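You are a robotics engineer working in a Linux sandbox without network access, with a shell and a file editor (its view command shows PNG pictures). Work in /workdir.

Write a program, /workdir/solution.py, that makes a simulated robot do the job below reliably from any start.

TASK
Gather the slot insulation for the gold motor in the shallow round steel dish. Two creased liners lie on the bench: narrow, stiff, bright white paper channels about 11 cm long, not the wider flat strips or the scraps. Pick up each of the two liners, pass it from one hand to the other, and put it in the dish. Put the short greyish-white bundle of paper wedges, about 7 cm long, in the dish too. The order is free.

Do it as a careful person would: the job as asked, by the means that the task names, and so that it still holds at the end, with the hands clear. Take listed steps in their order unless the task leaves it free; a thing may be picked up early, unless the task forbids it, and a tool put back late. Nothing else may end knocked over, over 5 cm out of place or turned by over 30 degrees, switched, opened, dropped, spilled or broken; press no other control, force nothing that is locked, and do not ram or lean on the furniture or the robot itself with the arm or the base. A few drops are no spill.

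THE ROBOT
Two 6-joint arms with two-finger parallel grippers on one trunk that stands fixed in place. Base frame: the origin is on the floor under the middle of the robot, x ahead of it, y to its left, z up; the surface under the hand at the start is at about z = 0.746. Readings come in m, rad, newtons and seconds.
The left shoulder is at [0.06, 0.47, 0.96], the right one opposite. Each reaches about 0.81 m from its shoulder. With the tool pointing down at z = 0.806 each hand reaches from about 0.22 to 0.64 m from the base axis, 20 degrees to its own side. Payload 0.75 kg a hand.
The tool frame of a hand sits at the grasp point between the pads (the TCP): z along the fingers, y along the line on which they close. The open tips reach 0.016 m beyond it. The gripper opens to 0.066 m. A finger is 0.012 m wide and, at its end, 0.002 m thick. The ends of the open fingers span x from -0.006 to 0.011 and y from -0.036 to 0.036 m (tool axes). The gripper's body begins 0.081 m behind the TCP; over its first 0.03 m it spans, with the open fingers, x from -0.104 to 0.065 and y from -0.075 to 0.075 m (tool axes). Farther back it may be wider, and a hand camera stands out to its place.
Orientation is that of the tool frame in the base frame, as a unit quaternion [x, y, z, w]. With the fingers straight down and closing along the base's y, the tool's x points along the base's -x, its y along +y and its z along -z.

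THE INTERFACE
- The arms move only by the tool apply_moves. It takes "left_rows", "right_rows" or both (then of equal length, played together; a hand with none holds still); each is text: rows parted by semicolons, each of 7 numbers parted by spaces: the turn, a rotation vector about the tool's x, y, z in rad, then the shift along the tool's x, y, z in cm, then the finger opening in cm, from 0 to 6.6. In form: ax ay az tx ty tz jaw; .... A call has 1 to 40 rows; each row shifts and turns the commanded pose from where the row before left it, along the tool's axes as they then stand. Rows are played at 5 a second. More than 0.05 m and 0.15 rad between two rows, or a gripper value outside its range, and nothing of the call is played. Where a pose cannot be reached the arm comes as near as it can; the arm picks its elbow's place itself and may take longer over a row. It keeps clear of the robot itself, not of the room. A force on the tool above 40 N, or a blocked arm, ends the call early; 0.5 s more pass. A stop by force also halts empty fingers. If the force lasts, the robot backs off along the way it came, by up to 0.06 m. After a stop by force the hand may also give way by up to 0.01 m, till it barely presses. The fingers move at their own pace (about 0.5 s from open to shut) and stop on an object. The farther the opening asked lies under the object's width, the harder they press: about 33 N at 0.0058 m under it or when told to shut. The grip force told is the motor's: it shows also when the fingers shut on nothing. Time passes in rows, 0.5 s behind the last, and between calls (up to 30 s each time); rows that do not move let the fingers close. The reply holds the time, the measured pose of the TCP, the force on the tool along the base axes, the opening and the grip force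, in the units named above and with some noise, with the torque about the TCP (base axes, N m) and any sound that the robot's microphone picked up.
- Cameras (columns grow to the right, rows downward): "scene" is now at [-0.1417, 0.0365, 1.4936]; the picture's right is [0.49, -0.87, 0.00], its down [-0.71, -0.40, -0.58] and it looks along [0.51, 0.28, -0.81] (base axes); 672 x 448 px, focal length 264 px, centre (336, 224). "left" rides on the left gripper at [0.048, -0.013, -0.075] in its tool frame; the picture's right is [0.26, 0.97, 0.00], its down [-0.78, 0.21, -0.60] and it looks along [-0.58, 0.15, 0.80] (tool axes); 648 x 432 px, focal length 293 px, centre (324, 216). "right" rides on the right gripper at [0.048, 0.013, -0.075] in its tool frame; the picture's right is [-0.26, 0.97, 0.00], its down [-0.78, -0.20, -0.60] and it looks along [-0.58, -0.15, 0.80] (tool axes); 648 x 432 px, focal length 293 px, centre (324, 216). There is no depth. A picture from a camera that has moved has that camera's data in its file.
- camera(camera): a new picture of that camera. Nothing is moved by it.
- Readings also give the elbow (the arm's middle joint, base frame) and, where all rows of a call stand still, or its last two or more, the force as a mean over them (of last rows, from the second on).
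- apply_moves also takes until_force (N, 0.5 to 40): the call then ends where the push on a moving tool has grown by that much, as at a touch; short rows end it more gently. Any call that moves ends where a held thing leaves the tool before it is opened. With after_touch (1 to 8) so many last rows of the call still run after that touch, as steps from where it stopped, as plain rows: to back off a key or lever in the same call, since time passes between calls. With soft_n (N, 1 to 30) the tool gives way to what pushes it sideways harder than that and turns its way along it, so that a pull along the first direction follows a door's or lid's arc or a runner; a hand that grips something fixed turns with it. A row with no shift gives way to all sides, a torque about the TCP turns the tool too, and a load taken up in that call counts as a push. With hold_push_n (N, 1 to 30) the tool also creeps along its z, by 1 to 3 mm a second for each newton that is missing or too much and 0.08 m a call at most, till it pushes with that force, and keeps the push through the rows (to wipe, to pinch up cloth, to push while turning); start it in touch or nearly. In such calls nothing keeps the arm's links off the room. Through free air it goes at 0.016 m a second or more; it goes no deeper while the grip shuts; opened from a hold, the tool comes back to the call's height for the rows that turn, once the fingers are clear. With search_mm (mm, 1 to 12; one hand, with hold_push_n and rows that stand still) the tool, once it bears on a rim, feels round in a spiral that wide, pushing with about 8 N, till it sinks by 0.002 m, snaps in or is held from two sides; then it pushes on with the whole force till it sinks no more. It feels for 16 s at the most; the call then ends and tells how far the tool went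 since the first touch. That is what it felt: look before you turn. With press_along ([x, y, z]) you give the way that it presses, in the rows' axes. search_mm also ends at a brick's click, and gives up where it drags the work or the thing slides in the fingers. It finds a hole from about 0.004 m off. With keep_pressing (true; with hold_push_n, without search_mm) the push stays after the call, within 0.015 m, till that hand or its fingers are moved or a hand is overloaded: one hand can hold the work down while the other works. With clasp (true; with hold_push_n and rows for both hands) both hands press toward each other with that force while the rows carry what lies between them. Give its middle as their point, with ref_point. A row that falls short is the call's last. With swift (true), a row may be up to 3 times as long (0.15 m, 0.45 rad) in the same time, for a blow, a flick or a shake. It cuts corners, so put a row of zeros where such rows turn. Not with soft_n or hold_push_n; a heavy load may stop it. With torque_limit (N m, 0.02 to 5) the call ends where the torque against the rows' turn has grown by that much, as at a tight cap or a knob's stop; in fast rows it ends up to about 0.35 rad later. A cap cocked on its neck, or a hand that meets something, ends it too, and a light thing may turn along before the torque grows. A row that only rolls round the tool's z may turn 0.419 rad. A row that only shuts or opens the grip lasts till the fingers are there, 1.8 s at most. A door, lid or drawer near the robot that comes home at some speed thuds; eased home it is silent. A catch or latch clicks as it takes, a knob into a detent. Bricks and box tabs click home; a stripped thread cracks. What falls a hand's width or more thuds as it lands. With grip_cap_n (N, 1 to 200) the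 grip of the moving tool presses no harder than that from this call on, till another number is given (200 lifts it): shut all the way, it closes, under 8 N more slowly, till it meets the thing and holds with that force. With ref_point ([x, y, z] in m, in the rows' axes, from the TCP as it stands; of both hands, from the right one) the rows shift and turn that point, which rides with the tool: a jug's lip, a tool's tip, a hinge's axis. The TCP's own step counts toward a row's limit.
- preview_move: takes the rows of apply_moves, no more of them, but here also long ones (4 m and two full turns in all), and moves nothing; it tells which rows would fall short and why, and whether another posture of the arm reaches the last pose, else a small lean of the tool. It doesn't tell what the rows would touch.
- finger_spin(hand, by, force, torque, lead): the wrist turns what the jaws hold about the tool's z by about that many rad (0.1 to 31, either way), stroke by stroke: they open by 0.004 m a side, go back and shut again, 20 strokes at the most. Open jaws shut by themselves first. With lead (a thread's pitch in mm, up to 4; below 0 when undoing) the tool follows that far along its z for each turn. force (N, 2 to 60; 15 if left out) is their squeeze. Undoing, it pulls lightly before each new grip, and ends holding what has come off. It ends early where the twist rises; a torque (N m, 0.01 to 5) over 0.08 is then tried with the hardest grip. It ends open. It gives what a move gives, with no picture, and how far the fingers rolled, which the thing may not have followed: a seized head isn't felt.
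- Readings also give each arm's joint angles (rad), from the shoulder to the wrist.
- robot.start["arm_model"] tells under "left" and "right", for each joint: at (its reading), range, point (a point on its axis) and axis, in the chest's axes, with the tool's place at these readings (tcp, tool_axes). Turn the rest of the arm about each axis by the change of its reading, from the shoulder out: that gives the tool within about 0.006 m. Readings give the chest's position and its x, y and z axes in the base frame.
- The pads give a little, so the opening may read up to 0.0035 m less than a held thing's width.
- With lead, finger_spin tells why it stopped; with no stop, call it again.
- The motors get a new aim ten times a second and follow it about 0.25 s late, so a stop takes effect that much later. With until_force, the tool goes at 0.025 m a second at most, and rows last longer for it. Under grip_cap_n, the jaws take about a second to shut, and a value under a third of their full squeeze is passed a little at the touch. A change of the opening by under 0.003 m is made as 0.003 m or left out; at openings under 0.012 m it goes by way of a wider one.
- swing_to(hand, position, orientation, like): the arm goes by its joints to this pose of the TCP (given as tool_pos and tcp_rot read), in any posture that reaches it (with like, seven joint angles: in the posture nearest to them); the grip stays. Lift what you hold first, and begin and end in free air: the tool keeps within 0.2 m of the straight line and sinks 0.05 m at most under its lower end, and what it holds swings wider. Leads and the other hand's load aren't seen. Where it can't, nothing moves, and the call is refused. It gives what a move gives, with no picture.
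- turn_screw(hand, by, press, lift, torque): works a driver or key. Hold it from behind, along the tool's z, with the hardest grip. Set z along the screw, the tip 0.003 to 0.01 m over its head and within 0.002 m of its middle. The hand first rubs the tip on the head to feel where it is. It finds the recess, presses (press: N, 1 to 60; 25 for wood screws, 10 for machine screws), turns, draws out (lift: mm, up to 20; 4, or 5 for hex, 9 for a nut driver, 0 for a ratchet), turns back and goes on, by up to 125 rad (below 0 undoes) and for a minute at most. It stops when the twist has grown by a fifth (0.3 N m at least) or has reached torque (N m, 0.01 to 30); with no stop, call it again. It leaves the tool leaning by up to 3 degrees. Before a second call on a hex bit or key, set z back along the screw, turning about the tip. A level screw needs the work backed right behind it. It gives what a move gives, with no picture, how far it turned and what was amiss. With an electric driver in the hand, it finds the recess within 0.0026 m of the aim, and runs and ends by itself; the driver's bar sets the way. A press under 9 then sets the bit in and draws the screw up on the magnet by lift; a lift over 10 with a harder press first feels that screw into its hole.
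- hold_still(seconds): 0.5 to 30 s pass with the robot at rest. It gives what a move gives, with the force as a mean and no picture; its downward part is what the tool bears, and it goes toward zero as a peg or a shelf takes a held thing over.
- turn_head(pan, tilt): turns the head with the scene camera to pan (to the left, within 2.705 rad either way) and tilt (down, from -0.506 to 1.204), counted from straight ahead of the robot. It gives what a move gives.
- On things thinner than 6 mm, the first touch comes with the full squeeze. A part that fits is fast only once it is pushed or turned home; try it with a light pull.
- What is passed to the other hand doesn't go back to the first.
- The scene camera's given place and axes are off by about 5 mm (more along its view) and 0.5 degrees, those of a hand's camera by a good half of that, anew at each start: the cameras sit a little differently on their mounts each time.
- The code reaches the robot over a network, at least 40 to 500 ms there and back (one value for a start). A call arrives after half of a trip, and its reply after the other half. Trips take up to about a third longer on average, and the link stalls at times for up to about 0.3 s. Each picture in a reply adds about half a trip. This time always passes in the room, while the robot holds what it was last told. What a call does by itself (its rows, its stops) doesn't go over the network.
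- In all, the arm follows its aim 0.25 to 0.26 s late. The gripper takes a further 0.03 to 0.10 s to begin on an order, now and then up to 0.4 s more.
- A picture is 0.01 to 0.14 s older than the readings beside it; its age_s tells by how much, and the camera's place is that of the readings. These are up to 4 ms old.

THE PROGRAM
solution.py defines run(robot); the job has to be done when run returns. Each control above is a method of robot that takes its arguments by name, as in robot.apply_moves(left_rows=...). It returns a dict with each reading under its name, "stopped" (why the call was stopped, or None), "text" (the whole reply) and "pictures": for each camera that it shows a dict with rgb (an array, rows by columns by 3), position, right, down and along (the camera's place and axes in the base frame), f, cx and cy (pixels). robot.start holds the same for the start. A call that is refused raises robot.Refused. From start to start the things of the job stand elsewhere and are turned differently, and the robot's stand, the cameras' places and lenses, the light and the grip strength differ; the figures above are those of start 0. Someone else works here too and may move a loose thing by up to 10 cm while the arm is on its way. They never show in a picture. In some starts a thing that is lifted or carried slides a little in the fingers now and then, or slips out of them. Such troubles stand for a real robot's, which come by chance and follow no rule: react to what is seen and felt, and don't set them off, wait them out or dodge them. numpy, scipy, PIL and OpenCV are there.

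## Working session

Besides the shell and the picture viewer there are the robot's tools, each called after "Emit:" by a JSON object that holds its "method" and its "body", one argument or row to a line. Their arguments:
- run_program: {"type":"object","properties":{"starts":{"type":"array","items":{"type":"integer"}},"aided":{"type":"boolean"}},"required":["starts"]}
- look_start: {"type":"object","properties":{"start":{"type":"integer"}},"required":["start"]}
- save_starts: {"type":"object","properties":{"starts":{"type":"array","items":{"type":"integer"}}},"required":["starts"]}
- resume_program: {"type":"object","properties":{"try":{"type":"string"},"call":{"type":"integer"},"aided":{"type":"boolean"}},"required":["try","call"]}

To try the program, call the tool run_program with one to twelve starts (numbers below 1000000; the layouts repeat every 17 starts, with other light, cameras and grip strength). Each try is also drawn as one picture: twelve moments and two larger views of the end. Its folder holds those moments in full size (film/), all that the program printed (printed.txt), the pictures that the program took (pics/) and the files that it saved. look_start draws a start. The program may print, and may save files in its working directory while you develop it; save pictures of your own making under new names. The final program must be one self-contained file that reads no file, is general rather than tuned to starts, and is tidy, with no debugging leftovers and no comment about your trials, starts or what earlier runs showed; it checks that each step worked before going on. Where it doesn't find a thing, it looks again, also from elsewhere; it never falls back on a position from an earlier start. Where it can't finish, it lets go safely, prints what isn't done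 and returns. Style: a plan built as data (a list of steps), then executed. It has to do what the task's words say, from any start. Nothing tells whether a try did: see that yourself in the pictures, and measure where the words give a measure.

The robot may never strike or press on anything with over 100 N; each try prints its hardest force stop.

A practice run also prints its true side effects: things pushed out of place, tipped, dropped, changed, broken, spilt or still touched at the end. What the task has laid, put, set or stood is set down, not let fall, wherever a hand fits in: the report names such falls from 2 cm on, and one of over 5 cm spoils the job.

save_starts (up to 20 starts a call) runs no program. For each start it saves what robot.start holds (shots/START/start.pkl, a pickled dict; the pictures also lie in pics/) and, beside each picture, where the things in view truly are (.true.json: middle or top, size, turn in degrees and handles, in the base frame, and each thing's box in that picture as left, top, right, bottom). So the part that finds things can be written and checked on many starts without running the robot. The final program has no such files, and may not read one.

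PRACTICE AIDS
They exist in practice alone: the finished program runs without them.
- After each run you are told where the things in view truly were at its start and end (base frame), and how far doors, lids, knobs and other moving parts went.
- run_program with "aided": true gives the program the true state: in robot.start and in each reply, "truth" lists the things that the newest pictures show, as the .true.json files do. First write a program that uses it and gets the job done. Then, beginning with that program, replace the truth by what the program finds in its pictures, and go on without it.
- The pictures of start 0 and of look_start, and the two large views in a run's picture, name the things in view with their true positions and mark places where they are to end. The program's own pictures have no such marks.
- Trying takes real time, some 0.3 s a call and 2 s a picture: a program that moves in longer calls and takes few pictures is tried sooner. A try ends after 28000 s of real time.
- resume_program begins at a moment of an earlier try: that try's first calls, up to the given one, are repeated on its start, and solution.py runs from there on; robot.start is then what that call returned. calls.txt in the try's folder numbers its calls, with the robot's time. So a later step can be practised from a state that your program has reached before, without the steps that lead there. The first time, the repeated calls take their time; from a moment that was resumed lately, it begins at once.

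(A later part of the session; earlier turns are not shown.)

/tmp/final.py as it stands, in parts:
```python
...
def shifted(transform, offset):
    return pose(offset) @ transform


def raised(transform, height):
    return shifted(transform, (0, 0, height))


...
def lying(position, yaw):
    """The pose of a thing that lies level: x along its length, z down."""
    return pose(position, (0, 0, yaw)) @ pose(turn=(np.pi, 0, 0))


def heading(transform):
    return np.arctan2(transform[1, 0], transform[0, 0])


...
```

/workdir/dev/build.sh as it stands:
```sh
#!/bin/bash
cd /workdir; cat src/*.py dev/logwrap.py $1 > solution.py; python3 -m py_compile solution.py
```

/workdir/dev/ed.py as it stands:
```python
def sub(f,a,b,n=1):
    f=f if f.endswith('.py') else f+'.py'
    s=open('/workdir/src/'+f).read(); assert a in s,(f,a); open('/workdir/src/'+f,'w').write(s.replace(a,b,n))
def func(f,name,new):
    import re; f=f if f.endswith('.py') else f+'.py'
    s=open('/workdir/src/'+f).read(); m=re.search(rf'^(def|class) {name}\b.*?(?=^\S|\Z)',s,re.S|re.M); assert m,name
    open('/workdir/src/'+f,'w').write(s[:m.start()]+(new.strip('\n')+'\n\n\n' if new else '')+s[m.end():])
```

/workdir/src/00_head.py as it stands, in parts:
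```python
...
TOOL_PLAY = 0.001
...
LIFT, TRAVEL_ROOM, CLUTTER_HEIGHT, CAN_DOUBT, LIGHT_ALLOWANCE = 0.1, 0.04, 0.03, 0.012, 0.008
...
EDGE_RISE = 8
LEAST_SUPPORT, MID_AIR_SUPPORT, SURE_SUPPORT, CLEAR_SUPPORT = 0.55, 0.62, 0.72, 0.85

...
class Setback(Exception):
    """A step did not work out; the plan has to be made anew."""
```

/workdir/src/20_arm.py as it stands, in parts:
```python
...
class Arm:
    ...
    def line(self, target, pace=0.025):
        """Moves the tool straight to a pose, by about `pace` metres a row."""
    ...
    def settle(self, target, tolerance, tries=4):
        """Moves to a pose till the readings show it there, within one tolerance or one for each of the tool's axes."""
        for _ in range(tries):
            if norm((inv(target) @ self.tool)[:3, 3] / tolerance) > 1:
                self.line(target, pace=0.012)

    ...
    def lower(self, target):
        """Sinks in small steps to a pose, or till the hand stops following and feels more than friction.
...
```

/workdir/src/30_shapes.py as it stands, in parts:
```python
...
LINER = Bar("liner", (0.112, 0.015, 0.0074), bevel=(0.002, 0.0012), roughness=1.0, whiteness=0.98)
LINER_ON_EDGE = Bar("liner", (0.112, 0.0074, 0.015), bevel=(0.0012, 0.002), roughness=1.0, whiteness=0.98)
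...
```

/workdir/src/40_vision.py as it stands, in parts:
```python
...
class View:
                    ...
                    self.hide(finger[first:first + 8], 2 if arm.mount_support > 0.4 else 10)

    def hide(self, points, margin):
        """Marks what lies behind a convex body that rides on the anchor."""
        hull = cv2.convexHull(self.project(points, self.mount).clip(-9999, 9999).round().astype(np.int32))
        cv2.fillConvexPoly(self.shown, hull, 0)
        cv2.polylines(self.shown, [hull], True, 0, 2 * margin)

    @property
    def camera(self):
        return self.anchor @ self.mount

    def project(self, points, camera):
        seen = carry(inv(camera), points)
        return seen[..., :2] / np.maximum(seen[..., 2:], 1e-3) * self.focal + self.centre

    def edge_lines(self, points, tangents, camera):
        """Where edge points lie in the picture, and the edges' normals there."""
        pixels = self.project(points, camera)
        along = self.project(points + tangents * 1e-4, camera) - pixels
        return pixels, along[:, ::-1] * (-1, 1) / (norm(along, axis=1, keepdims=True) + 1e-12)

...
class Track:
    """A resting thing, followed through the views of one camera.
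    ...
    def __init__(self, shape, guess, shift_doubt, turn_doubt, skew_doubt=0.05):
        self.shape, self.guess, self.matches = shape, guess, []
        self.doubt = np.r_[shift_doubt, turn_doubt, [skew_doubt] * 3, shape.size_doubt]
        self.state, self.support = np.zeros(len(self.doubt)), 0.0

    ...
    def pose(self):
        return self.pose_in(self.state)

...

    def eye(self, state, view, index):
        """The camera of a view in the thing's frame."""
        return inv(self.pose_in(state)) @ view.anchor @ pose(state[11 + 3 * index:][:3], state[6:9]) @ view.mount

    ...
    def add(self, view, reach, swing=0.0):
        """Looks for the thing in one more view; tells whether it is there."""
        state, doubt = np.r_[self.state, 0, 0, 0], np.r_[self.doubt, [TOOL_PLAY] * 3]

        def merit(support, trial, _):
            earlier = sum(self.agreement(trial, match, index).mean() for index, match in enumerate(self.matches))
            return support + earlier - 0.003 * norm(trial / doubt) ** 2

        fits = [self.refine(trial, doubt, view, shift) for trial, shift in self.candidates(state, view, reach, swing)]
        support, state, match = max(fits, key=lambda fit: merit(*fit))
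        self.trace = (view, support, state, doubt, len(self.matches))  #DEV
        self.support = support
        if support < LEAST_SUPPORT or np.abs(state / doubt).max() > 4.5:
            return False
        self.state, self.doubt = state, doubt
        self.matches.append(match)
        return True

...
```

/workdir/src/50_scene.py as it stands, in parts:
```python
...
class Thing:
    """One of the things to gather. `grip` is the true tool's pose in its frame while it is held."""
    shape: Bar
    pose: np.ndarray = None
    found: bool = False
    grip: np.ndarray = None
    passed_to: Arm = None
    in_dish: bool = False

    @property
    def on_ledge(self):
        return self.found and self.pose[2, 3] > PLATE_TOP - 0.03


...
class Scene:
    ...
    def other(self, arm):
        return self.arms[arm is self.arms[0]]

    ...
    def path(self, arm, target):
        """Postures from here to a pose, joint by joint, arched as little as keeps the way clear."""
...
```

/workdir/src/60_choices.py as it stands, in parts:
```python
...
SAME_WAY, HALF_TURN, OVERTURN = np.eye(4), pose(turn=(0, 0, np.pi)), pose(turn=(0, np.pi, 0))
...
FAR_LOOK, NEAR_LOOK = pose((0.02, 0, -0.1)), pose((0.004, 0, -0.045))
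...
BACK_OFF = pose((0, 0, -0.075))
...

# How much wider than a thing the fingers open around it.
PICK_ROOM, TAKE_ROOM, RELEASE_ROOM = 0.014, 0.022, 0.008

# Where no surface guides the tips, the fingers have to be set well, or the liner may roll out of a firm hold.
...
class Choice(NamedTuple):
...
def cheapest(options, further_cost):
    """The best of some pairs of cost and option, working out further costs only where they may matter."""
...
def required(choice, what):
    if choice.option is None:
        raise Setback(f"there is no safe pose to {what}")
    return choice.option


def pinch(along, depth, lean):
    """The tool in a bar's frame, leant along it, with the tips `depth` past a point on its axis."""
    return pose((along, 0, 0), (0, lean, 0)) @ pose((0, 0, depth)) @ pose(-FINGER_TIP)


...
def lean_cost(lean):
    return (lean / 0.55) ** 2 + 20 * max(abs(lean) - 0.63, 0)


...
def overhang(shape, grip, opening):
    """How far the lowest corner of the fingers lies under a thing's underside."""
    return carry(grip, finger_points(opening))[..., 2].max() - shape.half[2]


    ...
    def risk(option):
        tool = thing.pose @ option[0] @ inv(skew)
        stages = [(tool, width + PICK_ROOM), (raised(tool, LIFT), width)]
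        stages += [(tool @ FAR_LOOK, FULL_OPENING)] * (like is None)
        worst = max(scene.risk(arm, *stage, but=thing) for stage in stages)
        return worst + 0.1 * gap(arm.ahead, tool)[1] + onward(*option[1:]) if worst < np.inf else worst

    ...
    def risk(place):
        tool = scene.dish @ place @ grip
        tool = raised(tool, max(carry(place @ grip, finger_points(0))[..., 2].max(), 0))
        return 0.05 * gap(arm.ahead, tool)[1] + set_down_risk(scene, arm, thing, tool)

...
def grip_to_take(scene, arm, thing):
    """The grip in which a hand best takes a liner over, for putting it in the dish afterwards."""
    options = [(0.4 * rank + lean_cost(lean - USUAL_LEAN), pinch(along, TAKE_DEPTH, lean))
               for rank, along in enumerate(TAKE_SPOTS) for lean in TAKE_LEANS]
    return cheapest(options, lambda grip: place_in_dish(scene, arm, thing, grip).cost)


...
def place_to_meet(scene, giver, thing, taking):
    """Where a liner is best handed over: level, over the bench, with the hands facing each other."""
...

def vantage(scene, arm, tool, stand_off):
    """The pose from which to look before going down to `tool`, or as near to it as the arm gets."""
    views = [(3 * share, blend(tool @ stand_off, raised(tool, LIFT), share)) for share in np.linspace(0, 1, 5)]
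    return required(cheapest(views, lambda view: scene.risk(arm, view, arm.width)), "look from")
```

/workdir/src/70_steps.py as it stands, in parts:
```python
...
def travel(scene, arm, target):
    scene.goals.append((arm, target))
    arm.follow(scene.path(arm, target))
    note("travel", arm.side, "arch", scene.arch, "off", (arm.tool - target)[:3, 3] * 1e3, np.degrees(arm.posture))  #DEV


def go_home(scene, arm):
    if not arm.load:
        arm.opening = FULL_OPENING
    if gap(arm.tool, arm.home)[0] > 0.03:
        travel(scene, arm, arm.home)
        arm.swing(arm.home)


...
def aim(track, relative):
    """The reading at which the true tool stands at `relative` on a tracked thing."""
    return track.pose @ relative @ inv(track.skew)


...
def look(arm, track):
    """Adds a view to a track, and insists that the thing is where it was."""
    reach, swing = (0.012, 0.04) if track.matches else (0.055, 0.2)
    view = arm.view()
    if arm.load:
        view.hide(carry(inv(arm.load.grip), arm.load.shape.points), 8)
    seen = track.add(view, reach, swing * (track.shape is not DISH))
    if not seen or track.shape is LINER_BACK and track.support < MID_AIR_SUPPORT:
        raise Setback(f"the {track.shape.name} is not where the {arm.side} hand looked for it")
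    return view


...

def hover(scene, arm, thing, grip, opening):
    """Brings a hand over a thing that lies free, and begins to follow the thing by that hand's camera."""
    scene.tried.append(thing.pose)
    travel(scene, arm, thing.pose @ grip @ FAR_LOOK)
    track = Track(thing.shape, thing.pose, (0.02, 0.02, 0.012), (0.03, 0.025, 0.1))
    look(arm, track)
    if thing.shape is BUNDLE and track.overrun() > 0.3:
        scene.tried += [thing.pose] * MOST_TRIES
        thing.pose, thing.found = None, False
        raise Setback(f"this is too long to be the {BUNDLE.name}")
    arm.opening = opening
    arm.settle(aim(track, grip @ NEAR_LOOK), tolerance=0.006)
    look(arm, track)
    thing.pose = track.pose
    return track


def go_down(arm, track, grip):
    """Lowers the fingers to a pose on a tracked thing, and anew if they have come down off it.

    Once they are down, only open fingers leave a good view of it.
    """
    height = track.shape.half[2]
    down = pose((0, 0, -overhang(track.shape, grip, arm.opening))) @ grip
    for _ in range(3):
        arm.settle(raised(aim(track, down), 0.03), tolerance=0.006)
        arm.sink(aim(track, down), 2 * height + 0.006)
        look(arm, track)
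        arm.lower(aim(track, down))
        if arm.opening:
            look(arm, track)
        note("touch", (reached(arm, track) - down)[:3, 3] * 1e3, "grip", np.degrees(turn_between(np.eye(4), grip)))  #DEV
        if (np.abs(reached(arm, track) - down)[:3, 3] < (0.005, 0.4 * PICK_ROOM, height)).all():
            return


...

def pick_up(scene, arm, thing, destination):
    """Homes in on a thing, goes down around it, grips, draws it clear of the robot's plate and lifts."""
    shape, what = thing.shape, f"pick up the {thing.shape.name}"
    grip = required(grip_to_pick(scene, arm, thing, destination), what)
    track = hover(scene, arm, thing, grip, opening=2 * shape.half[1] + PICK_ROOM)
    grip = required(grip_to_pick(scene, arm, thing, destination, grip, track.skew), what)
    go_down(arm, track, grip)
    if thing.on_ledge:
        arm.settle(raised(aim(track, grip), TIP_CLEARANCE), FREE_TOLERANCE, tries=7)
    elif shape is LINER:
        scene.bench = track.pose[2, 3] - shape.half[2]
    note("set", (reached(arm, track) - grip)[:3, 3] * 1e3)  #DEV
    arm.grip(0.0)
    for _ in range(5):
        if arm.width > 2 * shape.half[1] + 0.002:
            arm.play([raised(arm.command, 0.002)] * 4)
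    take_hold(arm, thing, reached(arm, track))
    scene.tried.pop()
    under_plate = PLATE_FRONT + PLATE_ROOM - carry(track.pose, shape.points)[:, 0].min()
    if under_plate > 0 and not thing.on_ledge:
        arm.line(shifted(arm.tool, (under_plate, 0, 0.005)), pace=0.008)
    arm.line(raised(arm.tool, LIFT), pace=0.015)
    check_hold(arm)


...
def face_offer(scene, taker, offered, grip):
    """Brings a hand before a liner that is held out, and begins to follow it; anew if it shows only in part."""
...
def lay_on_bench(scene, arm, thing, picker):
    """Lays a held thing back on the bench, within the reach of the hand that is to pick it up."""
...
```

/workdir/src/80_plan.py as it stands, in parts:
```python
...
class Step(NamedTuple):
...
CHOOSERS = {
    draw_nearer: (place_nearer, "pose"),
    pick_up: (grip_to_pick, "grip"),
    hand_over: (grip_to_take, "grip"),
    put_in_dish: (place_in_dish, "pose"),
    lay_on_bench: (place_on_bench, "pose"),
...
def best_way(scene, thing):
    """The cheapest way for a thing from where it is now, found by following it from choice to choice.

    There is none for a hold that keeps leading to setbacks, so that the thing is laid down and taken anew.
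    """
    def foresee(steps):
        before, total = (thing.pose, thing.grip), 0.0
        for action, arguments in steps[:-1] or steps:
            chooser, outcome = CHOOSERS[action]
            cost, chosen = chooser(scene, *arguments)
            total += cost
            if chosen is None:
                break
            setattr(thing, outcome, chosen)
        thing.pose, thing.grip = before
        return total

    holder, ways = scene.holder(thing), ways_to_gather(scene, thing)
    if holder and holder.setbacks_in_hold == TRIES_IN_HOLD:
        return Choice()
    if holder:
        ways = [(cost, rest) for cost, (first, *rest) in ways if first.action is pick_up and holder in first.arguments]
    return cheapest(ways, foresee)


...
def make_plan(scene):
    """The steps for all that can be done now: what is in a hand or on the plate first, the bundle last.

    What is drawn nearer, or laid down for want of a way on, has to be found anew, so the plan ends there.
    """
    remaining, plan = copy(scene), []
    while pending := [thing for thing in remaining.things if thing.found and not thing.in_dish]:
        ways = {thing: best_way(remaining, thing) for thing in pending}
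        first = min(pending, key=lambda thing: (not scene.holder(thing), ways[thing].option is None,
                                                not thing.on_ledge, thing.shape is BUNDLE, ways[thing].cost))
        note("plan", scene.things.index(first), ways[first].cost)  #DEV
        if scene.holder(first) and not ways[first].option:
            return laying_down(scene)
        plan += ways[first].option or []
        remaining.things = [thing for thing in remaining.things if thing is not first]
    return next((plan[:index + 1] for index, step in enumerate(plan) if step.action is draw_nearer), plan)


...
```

View /workdir/pics/v.png

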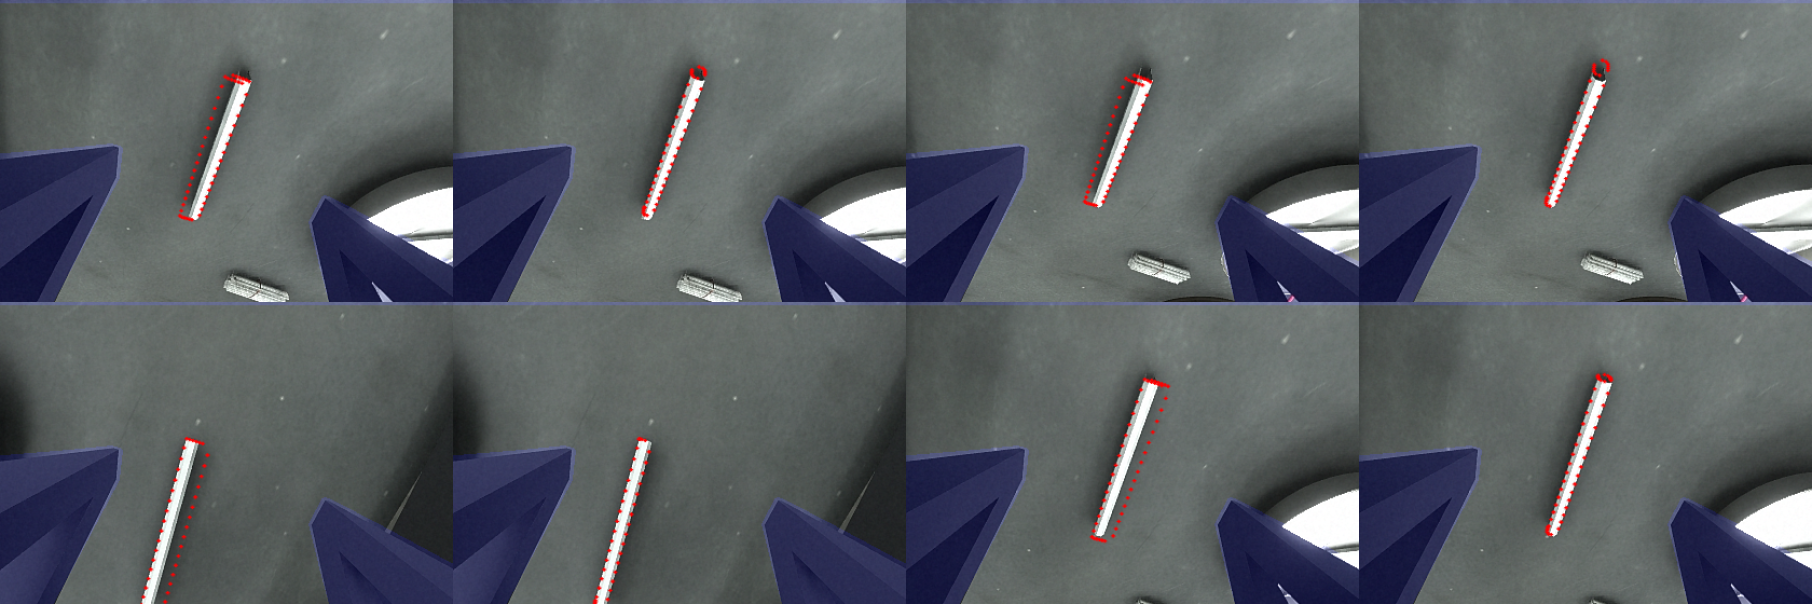

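```bash
cd /workdir && python3 - <<'E'
import sys; sys.path.insert(0,'dev')
from ed import *
sub('00_head','LEAST_SUPPORT, MID_AIR_SUPPORT, SURE_SUPPORT, CLEAR_SUPPORT = 0.55, 0.62, 0.72, 0.85','''LEAST_SUPPORT, MID_AIR_SUPPORT, SURE_SUPPORT, CLEAR_SUPPORT = 0.55, 0.65, 0.72, 0.85

# How far an outline may be shifted and turned to find a thing, at first and once it has been seen.
FIRST_SEARCH, LATER_SEARCH = (0.055, 0.2), (0.012, 0.04)''')
sub('40_vision','self.state, self.support = np.zeros(len(self.doubt)), 0.0','self.state, self.supports = np.zeros(len(self.doubt)), []')
sub('40_vision','''    def eye(self, state, view, index):''','''    @property
    def support(self):
        """The share of the outline that the views so far bear out, on average."""
        return np.mean(self.supports)

    def eye(self, state, view, index):''')
sub('40_vision','        self.support = support\n','        self.supports.append(support)\n')
sub('50_scene','    found: bool = False\n','    found: bool = False\n    on_edge: bool = False\n')
sub('60_choices','''
# How much wider than a thing the fingers open around it.
PICK_ROOM, TAKE_ROOM, RELEASE_ROOM = 0.014, 0.022, 0.008''','''NUDGE_BESIDE, NUDGE_DEPTH = 0.014, 0.003

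# How much wider than a thing the fingers open around it.
PICK_ROOM, SNUG_ROOM, TAKE_ROOM, RELEASE_ROOM = 0.014, 0.004, 0.022, 0.008''')
sub('60_choices','def vantage(','''def grip_to_nudge(scene, arm, thing):
    """Where shut fingers best stand beside a liner that is on its edge, with their camera over it."""
    beside = (0, -np.copysign(NUDGE_BESIDE, arm.mount[1, 3]), 0)
    options = [(lean_cost(lean), end @ shifted(pinch(0, NUDGE_DEPTH, lean), beside))
               for lean in PICK_LEANS for end in (SAME_WAY, HALF_TURN)]
    return cheapest(options, lambda grip: max(scene.risk(arm, thing.pose @ grip @ stage, 2 * NUDGE_BESIDE, but=thing)
                                              for stage in (SAME_WAY, FAR_LOOK)))


def vantage(''')
sub('70_steps','reach, swing = (0.012, 0.04) if track.matches else (0.055, 0.2)','reach, swing = LATER_SEARCH if track.matches else FIRST_SEARCH')
sub('70_steps','''hand looked for it")
    return view
''','''hand looked for it")
''')
sub('70_steps','def hover(','''def first_look(arm, thing):
    """Begins to follow a thing that lies free. A liner may turn out to stand on its edge, or to have fallen flat."""
    view, tracks = arm.view(), []
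    for shape in [thing.shape] + [LINER_ON_EDGE] * (thing.shape is LINER):
        track = Track(shape, thing.pose, (0.02, 0.02, 0.012), (0.03, 0.025, 0.1))
        if all(other.support < CLEAR_SUPPORT for other in tracks) and track.add(view, *FIRST_SEARCH):
            tracks += [track] * int(shape is thing.shape or track.support > SURE_SUPPORT)
    best = max(tracks, key=lambda track: track.support, default=None)
    thought, thing.on_edge = thing.on_edge, bool(best) and best.shape is LINER_ON_EDGE
    if not best:
        raise Setback(f"the {thing.shape.name} is not where the {arm.side} hand looked for it")
    if thing.on_edge != thought:
        raise Setback(f"the liner {'stands on its edge' if thing.on_edge else 'lies flat after all'}")
    return best


def hover(''')
sub('70_steps','''    track = Track(thing.shape, thing.pose, (0.02, 0.02, 0.012), (0.03, 0.025, 0.1))
    look(arm, track)
''','''    track = first_look(arm, thing)
''')
sub('70_steps','"""Brings a hand over a thing that lies free, and begins to follow the thing by that hand\'s camera."""','"""Brings a hand close over a thing that lies free. Gives the thing\'s track in that hand\'s camera."""')
sub('70_steps','-overhang(track.shape, grip, arm.opening))) @ grip','-max(overhang(track.shape, grip, arm.opening), 0))) @ grip')
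sub('70_steps','def pick_up(','''def lay_flat(scene, arm, thing):
    """Puts the shut fingers down beside a liner that stands on its edge, and opens them to nudge it over."""
    grip = required(grip_to_nudge(scene, arm, thing), "lay the liner flat")
    go_down(arm, hover(scene, arm, thing, grip, opening=0.0), grip)
    arm.grip(2 * NUDGE_BESIDE)
    thing.on_edge = False
    scene.tried.pop()
    arm.view()  #DEV
    arm.line(raised(arm.tool, LIFT))
    go_home(scene, arm)


def pick_up(''')
sub('70_steps','''        scene.bench = track.pose[2, 3] - shape.half[2]
''','''        scene.bench = track.pose[2, 3] - shape.half[2]
        if overhang(shape, grip, arm.opening) > TOOL_PLAY:
            arm.grip(2 * shape.half[1] + SNUG_ROOM)
            arm.lower(aim(track, grip))
''')
sub('70_steps','''    """Homes in on a thing, goes down around it, grips, draws it clear of the robot's plate and lifts."""
''','''    """Homes in on a thing, goes down around it, grips, draws it clear of the robot's plate and lifts.

    Canted fingers get lower on a liner once they are nearly shut.
    """
''')
sub('80_plan','''    pick_up: (grip_to_pick''','''    lay_flat: (grip_to_nudge, "grip"),
    pick_up: (grip_to_pick''')
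sub('80_plan','''    if holder:
        ways = [(cost''','''    if thing.on_edge:
        ways = [(0.0, [Step(lay_flat, (arm, thing))]) for arm in scene.arms]
    elif holder:
        ways = [(cost''')
sub('80_plan','''    What is drawn nearer, or laid down for want of a way on, has to be found anew, so the plan ends there.''','''    What is drawn nearer, laid flat, or laid down for want of a way on has to be found anew, so the plan ends there.''')
sub('80_plan','''    return next((plan[:index + 1] for index, step in enumerate(plan) if step.action is draw_nearer), plan)''','''    return next((plan[:index + 1] for index, step in enumerate(plan) if step.action in (draw_nearer, lay_flat)), plan)''')
E
grep -n "\.support\b\|= look(" src/*.py | grep -v mount_support
cat > solution.py <<'E'
import numpy as np
def run(robot):
    for i in range(7):
        s = robot.apply_moves(right_rows='0 0 0 -0.03 0 -0.1 2.9; 0 0 0 0 0 0 2.9; 0 0 0 0 0 0 0; 0 0 0 0 0 0 0', grip_cap_n=16)
        s = robot.hold_still(seconds=2)
        print(s['time_s'], s['right_grip_width'], s['right_grip_force'], s['right_tool_pos'])
        robot.camera(camera='right')
        w = s['right_grip_width']
        s = robot.apply_moves(right_rows='0 0 0 0 0 0 2.9; 0 0 0 0 0 0 2.9')
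        if w < 0.009: break
    robot.apply_moves(right_rows='; '.join(['0 0 0 -0.3 0 -1 2.9'] * 10))
    robot.camera(camera='right')
E
```

```text
src/40_vision.py:345:            if (merit := track.support - 0.1 * out_of_place) > best_merit:
src/70_steps.py:118:    if not seen or track.shape is LINER_BACK and track.support < MID_AIR_SUPPORT:
src/70_steps.py:147:        if track.add(view, 0.012) and track.support > SURE_SUPPORT:
src/70_steps.py:156:        if all(other.support < CLEAR_SUPPORT for other in tracks) and track.add(view, *FIRST_SEARCH):
src/70_steps.py:157:            tracks += [track] * int(shape is thing.shape or track.support > SURE_SUPPORT)
src/70_steps.py:158:    best = max(tracks, key=lambda track: track.support, default=None)
src/70_steps.py:269:        if track.support > CLEAR_SUPPORT:
```

Emit:
{"method": "resume_program", "body": {
  "try": "065_start560518",
  "call": 66
}}

```text
start 560518: the program ran to its end; ended at 188 s after 30 calls; force stops 0; side effects: none; picture: runs/074_start560518/film.png
truly, at the start (base frame, m): creased slot liner middle [0.398, 0.083, 0.744], turned 101.0 degrees; steel parts dish middle [0.482, -0.049, 0.761], turned 80.0 degrees; creased slot liner middle [0.24, 0.034, 0.744], turned -138.0 degrees; short wedge bundle middle [0.417, -0.188, 0.747], turned 85.0 degrees; paper scrap middle [0.535, 0.167, 0.742], turned 85.0 degrees; open varnish can middle [0.552, -0.308, 0.825], turned 105.0 degrees; paper scrap middle [0.586, -0.118, 0.741], turned 85.0 degrees; red wire offcut middle [0.631, -0.174, 0.742], turned 85.0 degrees; paper offcut middle [0.608, -0.092, 0.741], its own corners [[0.595, -0.084, 0.74], [0.595, -0.1, 0.74], [0.621, -0.099, 0.74], [0.62, -0.083, 0.74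]], 100% lying open; white wire offcut middle [0.516, -0.425, 0.742], turned 85.0 degrees; flat steel bar middle [0.577, -0.414, 0.746], turned 139.0 degrees; flat liner blank middle [0.401, -0.553, 0.741], its own corners [[0.425, -0.499, 0.74], [0.391, -0.495, 0.74], [0.377, -0.606, 0.74], [0.41, -0.61, 0.741]], 100% lying open
truly, at the end (base frame, m): creased slot liner middle [0.487, -0.056, 0.757], turned 124.0 degrees; steel parts dish middle [0.482, -0.049, 0.761], turned 80.0 degrees; creased slot liner middle [0.237, 0.031, 0.744], turned -137.0 degrees; short wedge bundle middle [0.417, -0.188, 0.747], turned 85.0 degrees; paper scrap middle [0.535, 0.167, 0.742], turned 85.0 degrees; open varnish can middle [0.552, -0.308, 0.825], turned 105.0 degrees
146.2 0.0139 15.4 [0.2664, 0.0104, 0.7645]
152.4 0.0139 15.5 [0.2666, 0.0108, 0.7646]
158.6 0.0139 15.4 [0.266, 0.0107, 0.7645]
164.8 0.0139 15.9 [0.266, 0.0107, 0.7645]
171.0 0.0139 15.0 [0.266, 0.0106, 0.7645]
177.3 0.0139 15.4 [0.2652, 0.0097, 0.7642]
183.4 0.0139 15.7 [0.2644, 0.0085, 0.7646]
```

```bash
cd /workdir && cat > solution.py <<'E'
import numpy as np
def run(robot):
    robot.apply_moves(right_rows='0 0 0 -0.2 0 -0.6 2.9')
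    for i in range(10):
        s = robot.apply_moves(right_rows='0 0 0 -0.04 0 -0.12 2.9; 0 0 0 0 0 0 2.9; 0 0 0 0 0 0 0; 0 0 0 0 0 0 0', grip_cap_n=16)
        s = robot.hold_still(seconds=2)
        print(s['time_s'], s['right_grip_width'], s['right_grip_force'], s['right_tool_pos'])
        robot.camera(camera='right')
        w = s['right_grip_width']
        s = robot.apply_moves(right_rows='0 0 0 0 0 0 2.9; 0 0 0 0 0 0 2.9')
        if w < 0.009: break
    robot.apply_moves(right_rows='; '.join(['0 0 0 -0.3 0 -1 2.9'] * 10))
    robot.camera(camera='right')
E
```

```text
(no output)
```

Emit:
{"method": "resume_program", "body": {
  "try": "065_start560518",
  "call": 66
}}

```text
start 560518: the program ran to its end; ended at 207 s after 43 calls; force stops 0; side effects: none; picture: runs/075_start560518/film.png
truly, at the start (base frame, m): creased slot liner middle [0.398, 0.083, 0.744], turned 101.0 degrees; steel parts dish middle [0.482, -0.049, 0.761], turned 80.0 degrees; creased slot liner middle [0.24, 0.034, 0.744], turned -138.0 degrees; short wedge bundle middle [0.417, -0.188, 0.747], turned 85.0 degrees; paper scrap middle [0.535, 0.167, 0.742], turned 85.0 degrees; open varnish can middle [0.552, -0.308, 0.825], turned 105.0 degrees; paper scrap middle [0.586, -0.118, 0.741], turned 85.0 degrees; red wire offcut middle [0.631, -0.174, 0.742], turned 85.0 degrees; paper offcut middle [0.608, -0.092, 0.741], its own corners [[0.595, -0.084, 0.74], [0.595, -0.1, 0.74], [0.621, -0.099, 0.74], [0.62, -0.083, 0.74]], 100% lying open; white wire offcut middle [0.516, -0.425, 0.742], turned 85.0 degrees; flat steel bar middle [0.577, -0.414, 0.746], turned 139.0 degrees; flat liner blank middle [0.401, -0.553, 0.741], its own corners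 [[0.425, -0.499, 0.74], [0.391, -0.495, 0.74], [0.377, -0.606, 0.74], [0.41, -0.61, 0.741]], 100% lying open
truly, at the end (base frame, m): creased slot liner middle [0.487, -0.056, 0.757], turned 124.0 degrees; steel parts dish middle [0.482, -0.049, 0.761], turned 80.0 degrees; creased slot liner middle [0.234, 0.032, 0.744], turned -138.0 degrees; short wedge bundle middle [0.417, -0.188, 0.747], turned 85.0 degrees; open varnish can middle [0.552, -0.308, 0.825], turned 105.0 degrees
147.0 0.0139 14.8 [0.266, 0.0102, 0.765]
153.1 0.0139 15.4 [0.265, 0.0087, 0.7647]
159.2 0.0139 15.1 [0.2648, 0.0098, 0.7648]
165.7 0.0139 15.6 [0.2641, 0.0087, 0.7648]
171.8 0.0139 15.1 [0.2634, 0.0086, 0.7653]
178.1 0.0139 15.4 [0.2644, 0.0085, 0.7652]
184.2 0.0139 15.2 [0.2644, 0.0085, 0.7652]
190.3 0.0139 16.9 [0.2644, 0.0085, 0.7652]
196.4 0.0139 16.0 [0.2624, 0.0075, 0.7658]
202.7 0.0139 15.3 [0.2631, 0.0074, 0.7655]
```

```bash
cd /workdir && cp bak/solution_final_065.py solution.py; python3 - <<'E'
import cv2,numpy as np,glob
n=sorted(glob.glob('runs/075_*/pics/*right.png'))[1:]
ims=[cv2.resize(cv2.imread(x)[100:340,220:460],None,fx=1.5,fy=1.5,interpolation=cv2.INTER_CUBIC) for x in n]
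for i,x in zip(ims,n): cv2.putText(i,x[-13:],(5,20),0,0.7,(0,255,255),2)
ims+=[ims[0]*0]*(-len(ims)%4)
cv2.imwrite('pics/v.png',np.vstack([np.hstack(ims[i:i+4]) for i in range(0,len(ims),4)]))
E
```

```text
(no output)
```

View /workdir/pics/v.png

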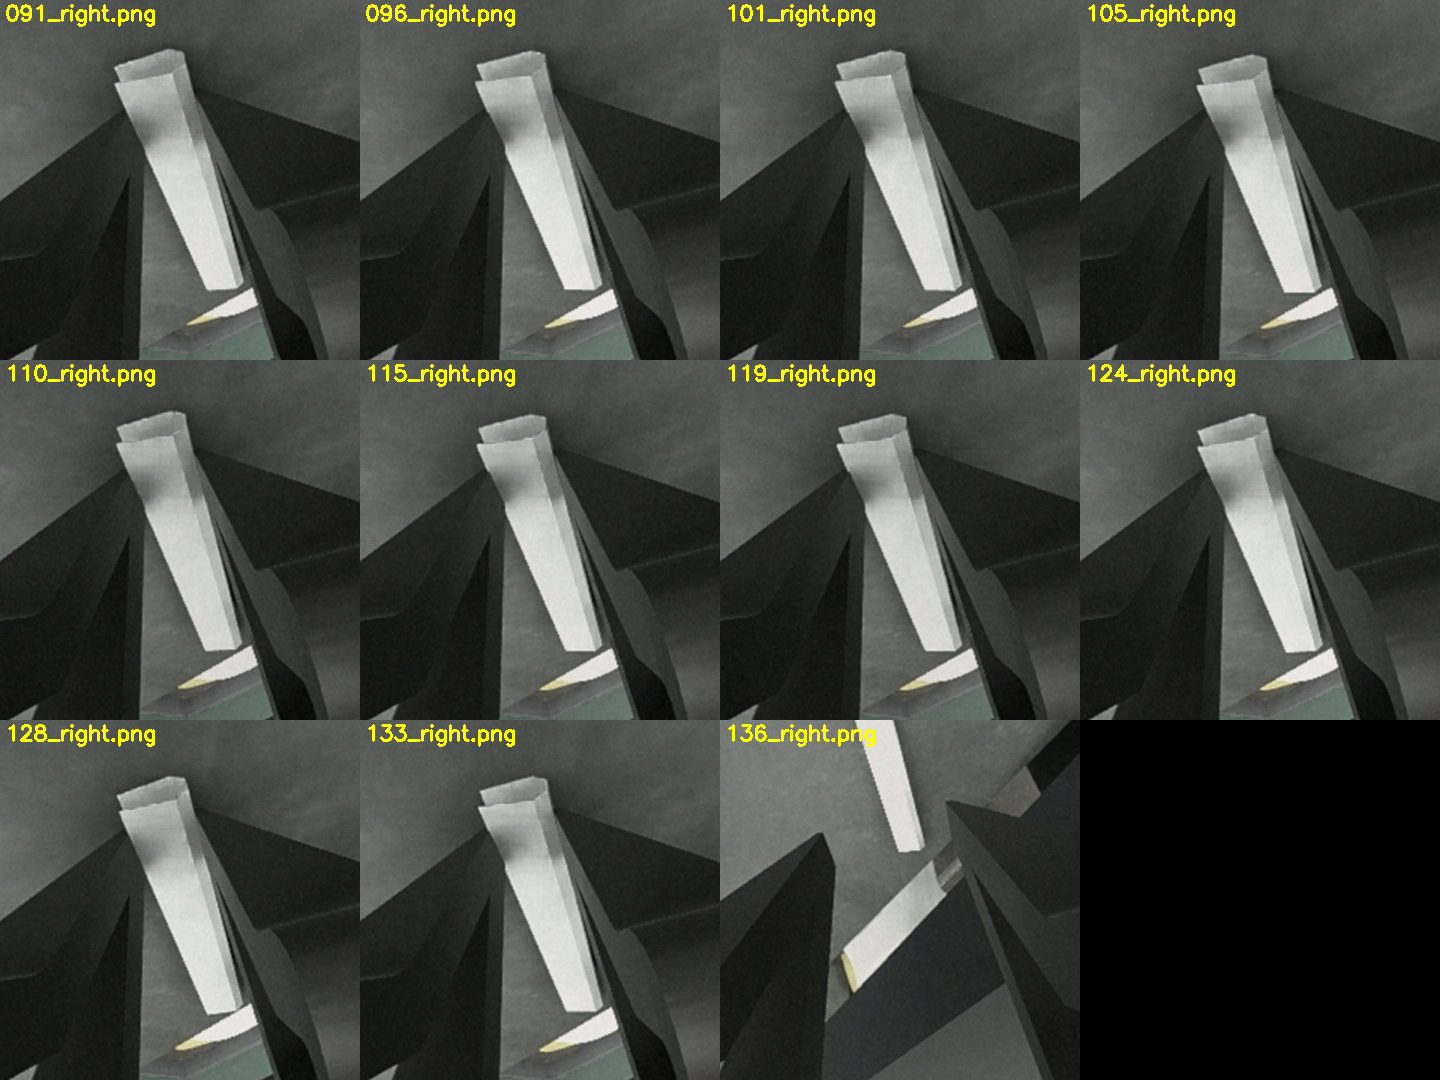

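```bash
cd /workdir && cat > dev/x_edge.py <<'E'


_hand_over = hand_over; _stood = []
def hand_over(scene, taker, thing):
    if thing in _stood: return _hand_over(scene, taker, thing)
    _stood.append(thing)
    giver = scene.other(taker)
    grip = required(grip_to_take(scene, taker, thing), "take the liner over")
    place = required(place_to_meet(scene, giver, thing, grip), "hand the liner over")
    travel(scene, giver, place @ thing.grip)
    track = face_offer(scene, taker, giver.tool @ inv(thing.grip) @ OVERTURN, grip)
    seen = track.pose
    up = lying(seen[:3, 3], heading(seen))
    grips = [end @ pinch(s * 0.005, 0.004, 0) for end, s in ((SAME_WAY, 1), (HALF_TURN, -1))]
    g = min(grips, key=lambda g: scene.risk(taker, up @ g, 0.066))
    old = thing.pose
    taker.line(raised(taker.tool, 0.08))
    travel(scene, taker, up @ g @ FAR_LOOK)
    t = Track(LINER_ON_EDGE, up, (0.02,) * 3, (0.07,) * 3)
    try:
        look(taker, t); taker.opening = 0.04
        taker.settle(aim(t, g @ NEAR_LOOK), 0.005); look(taker, t)
    except Setback:
        taker.opening = 0.05
    taker.settle(aim(t, g), 0.002)
    taker.grip(0); print('width', taker.width)
    if not 0.004 < taker.width < 0.009:
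        taker.grip(0.05); taker.line(raised(taker.tool, .1)); raise Setback('hook missed')
    giver.load = None; giver.grip(0.037); giver.line(giver.tool @ BACK_OFF); go_home(scene, giver)
    taker.load = thing; thing.grip = g
    lay_on_bench(scene, taker, thing, taker)
    raise Setback('stood on its edge')
hand_over.__name__ = 'hand_over'
CHOOSERS[hand_over] = CHOOSERS[_hand_over]
E
bash dev/build.sh dev/x_edge.py
```

```text
(no output)
```

Emit:
{"method": "run_program", "body": {
  "starts": [560518,738875,3]
}}

```text
start 560518: the program ran to its end; ended at 416 s after 181 calls; force stops 0; side effects: none; picture: runs/076_start560518/film.png
truly, at the start (base frame, m): creased slot liner middle [0.398, 0.083, 0.744], turned 101.0 degrees; steel parts dish middle [0.482, -0.049, 0.761], turned 80.0 degrees; creased slot liner middle [0.24, 0.034, 0.744], turned -138.0 degrees; short wedge bundle middle [0.417, -0.188, 0.747], turned 85.0 degrees; paper scrap middle [0.535, 0.167, 0.742], turned 85.0 degrees; open varnish can middle [0.552, -0.308, 0.825], turned 105.0 degrees; paper scrap middle [0.586, -0.118, 0.741], turned 85.0 degrees; red wire offcut middle [0.631, -0.174, 0.742], turned 85.0 degrees; paper offcut middle [0.608, -0.092, 0.741], its own corners [[0.595, -0.084, 0.74], [0.595, -0.1, 0.74], [0.621, -0.099, 0.74], [0.62, -0.083, 0.74]], 100% lying open; white wire offcut middle [0.516, -0.425, 0.742], turned 85.0 degrees; flat steel bar middle [0.577, -0.414, 0.746], turned 139.0 degrees; flat liner blank middle [0.401, -0.553, 0.741], its own corners [[0.425, -0.499, 0.74], [0.391, -0.495, 0.74], [0.377, -0.606, 0.74], [0.41, -0.61, 0.741]], 100% lying open
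truly, at the end (base frame, m): creased slot liner middle [0.49, -0.058, 0.757], turned 124.0 degrees; steel parts dish middle [0.482, -0.049, 0.761], turned 80.0 degrees; creased slot liner middle [0.483, -0.052, 0.764], turned 42.0 degrees; short wedge bundle middle [0.475, -0.051, 0.774], turned 134.0 degrees; flat liner blank middle [0.388, -0.687, 0.741], its own corners [[0.407, -0.632, 0.74], [0.373, -0.631, 0.74], [0.369, -0.742, 0.74], [0.403, -0.744, 0.74]], 100% lying open; flat liner blank middle [0.401, -0.553, 0.741], its own corners [[0.425, -0.499, 0.74], [0.391, -0.495, 0.74], [0.377, -0.606, 0.74], [0.41, -0.61, 0.741]], 100% lying open; wooden tamping stick middle [0.513, -0.56, 0.747], turned 69.0 degrees
Setback in hand_over: the right hand does not reach that far
Setback in hand_over: the left hand does not reach that far
Both liners and the wedge bundle are in the dish.

start 738875: the program ran to its end; ended at 560 s after 256 calls; force stops 0; side effects: none; picture: runs/076_start738875/film.png
truly, at the start (base frame, m): creased slot liner middle [0.241, 0.123, 0.744], turned -5.0 degrees; steel parts dish middle [0.473, 0.001, 0.761], turned 161.0 degrees; creased slot liner middle [0.238, -0.048, 0.744], turned 77.0 degrees; short wedge bundle middle [0.432, -0.173, 0.747], turned 91.0 degrees; paper scrap middle [0.507, 0.193, 0.742], turned 91.0 degrees; paper offcut middle [0.61, -0.055, 0.741], its own corners [[0.596, -0.049, 0.741], [0.599, -0.065, 0.741], [0.624, -0.061, 0.741], [0.621, -0.045, 0.741]], 100% lying open; paper scrap middle [0.591, -0.084, 0.741], turned 91.0 degrees; open varnish can middle [0.58, -0.276, 0.825], turned 111.0 degrees; red wire offcut middle [0.643, -0.135, 0.742], turned 91.0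 degrees; crumpled paper scrap middle [0.768, 0.113, 0.742], turned 111.0 degrees
truly, at the end (base frame, m): creased slot liner middle [0.482, 0.005, 0.757], turned -151.0 degrees; steel parts dish middle [0.473, 0.001, 0.761], turned 161.0 degrees; creased slot liner middle [0.464, -0.007, 0.757], turned -148.0 degrees; short wedge bundle middle [0.47, 0.001, 0.769], turned 131.0 degrees; flat liner blank middle [0.461, -0.672, 0.741], its own corners [[0.474, -0.615, 0.741], [0.44, -0.618, 0.741], [0.448, -0.729, 0.741], [0.482, -0.727, 0.741]], 100% lying open; flat liner blank middle [0.458, -0.537, 0.741], its own corners [[0.476, -0.481, 0.741], [0.442, -0.481, 0.741], [0.44, -0.593, 0.741], [0.474, -0.593, 0.741]], 100% lying open
Setback in hand_over: stopped in row 2 (left hand): the held thing left the tool; the commanded pose is now the measured one
Setback in hand_over: stopped in row 10 (left hand): the held thing left the tool; the commanded pose is now the measured one
Setback in pick_up: the liner stands on its edge
Setback in hand_over: stopped in row 9 (left hand): the held thing left the tool; the commanded pose is now the measured one
Both liners and the wedge bundle are in the dish.

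start 3: the program ran to its end; ended at 660 s after 282 calls; force stops 0; side effects: liner went back to the first hand; picture: runs/076_start3/film.png
truly, at the start (base frame, m): creased slot liner middle [0.357, 0.262, 0.761], turned -147.0 degrees; steel parts dish middle [0.52, 0.125, 0.778], turned -10.0 degrees; creased slot liner middle [0.352, 0.055, 0.761], turned -82.0 degrees; short wedge bundle middle [0.42, -0.115, 0.764], turned 89.0 degrees; open varnish can middle [0.563, -0.225, 0.842], turned 109.0 degrees; paper scrap middle [0.583, -0.033, 0.758], turned 89.0 degrees; paper offcut middle [0.603, -0.005, 0.758], its own corners [[0.589, 0.001, 0.758], [0.591, -0.015, 0.758], [0.617, -0.012, 0.758], [0.615, 0.004, 0.758]], 100% lying open; red wire offcut middle [0.633, -0.086, 0.759], turned 89.0 degrees; paper scrap middle [0.539, 0.44, 0.759], turned 89.0 degrees; white wire offcut middle [0.535, -0.345, 0.759], turned 89.0 degrees; flat steel bar middle [0.595, -0.328, 0.763], turned 143.0 degrees
truly, at the end (base frame, m): creased slot liner middle [0.525, 0.115, 0.774], turned -44.0 degrees; steel parts dish middle [0.518, 0.123, 0.778], turned -10.0 degrees; creased slot liner middle [0.506, 0.13, 0.775], turned -41.0 degrees; short wedge bundle middle [0.514, 0.124, 0.786], turned -152.0 degrees; flat liner blank middle [0.429, -0.48, 0.758], its own corners [[0.449, -0.425, 0.758], [0.415, -0.423, 0.758], [0.409, -0.535, 0.758], [0.443, -0.537, 0.758]], 100% lying open; flat liner blank middle [0.426, -0.615, 0.758], its own corners [[0.442, -0.558, 0.758], [0.408, -0.559, 0.758], [0.411, -0.671, 0.758], [0.445, -0.67, 0.758]], 100% lying open; wooden tamping stick middle [0.541, -0.479, 0.764], turned 73.0 degrees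; white wire offcut middle [0.535, -0.345, 0.759], turned 89.0 degrees; open varnish can middle [0.563, -0.225, 0.842], turned 109.0 degrees; flux tin lid middle [0.656, -0.59, 0.812], turned -111.0 degrees; flat steel bar middle [0.595, -0.328, 0.763], turned 143.0 degrees
width 0.0063
Setback in hand_over: stood on its edge
Setback in hand_over: the right hand does not reach that far
Setback in pick_up: the liner stands on its edge
Both liners and the wedge bundle are in the dish.
```

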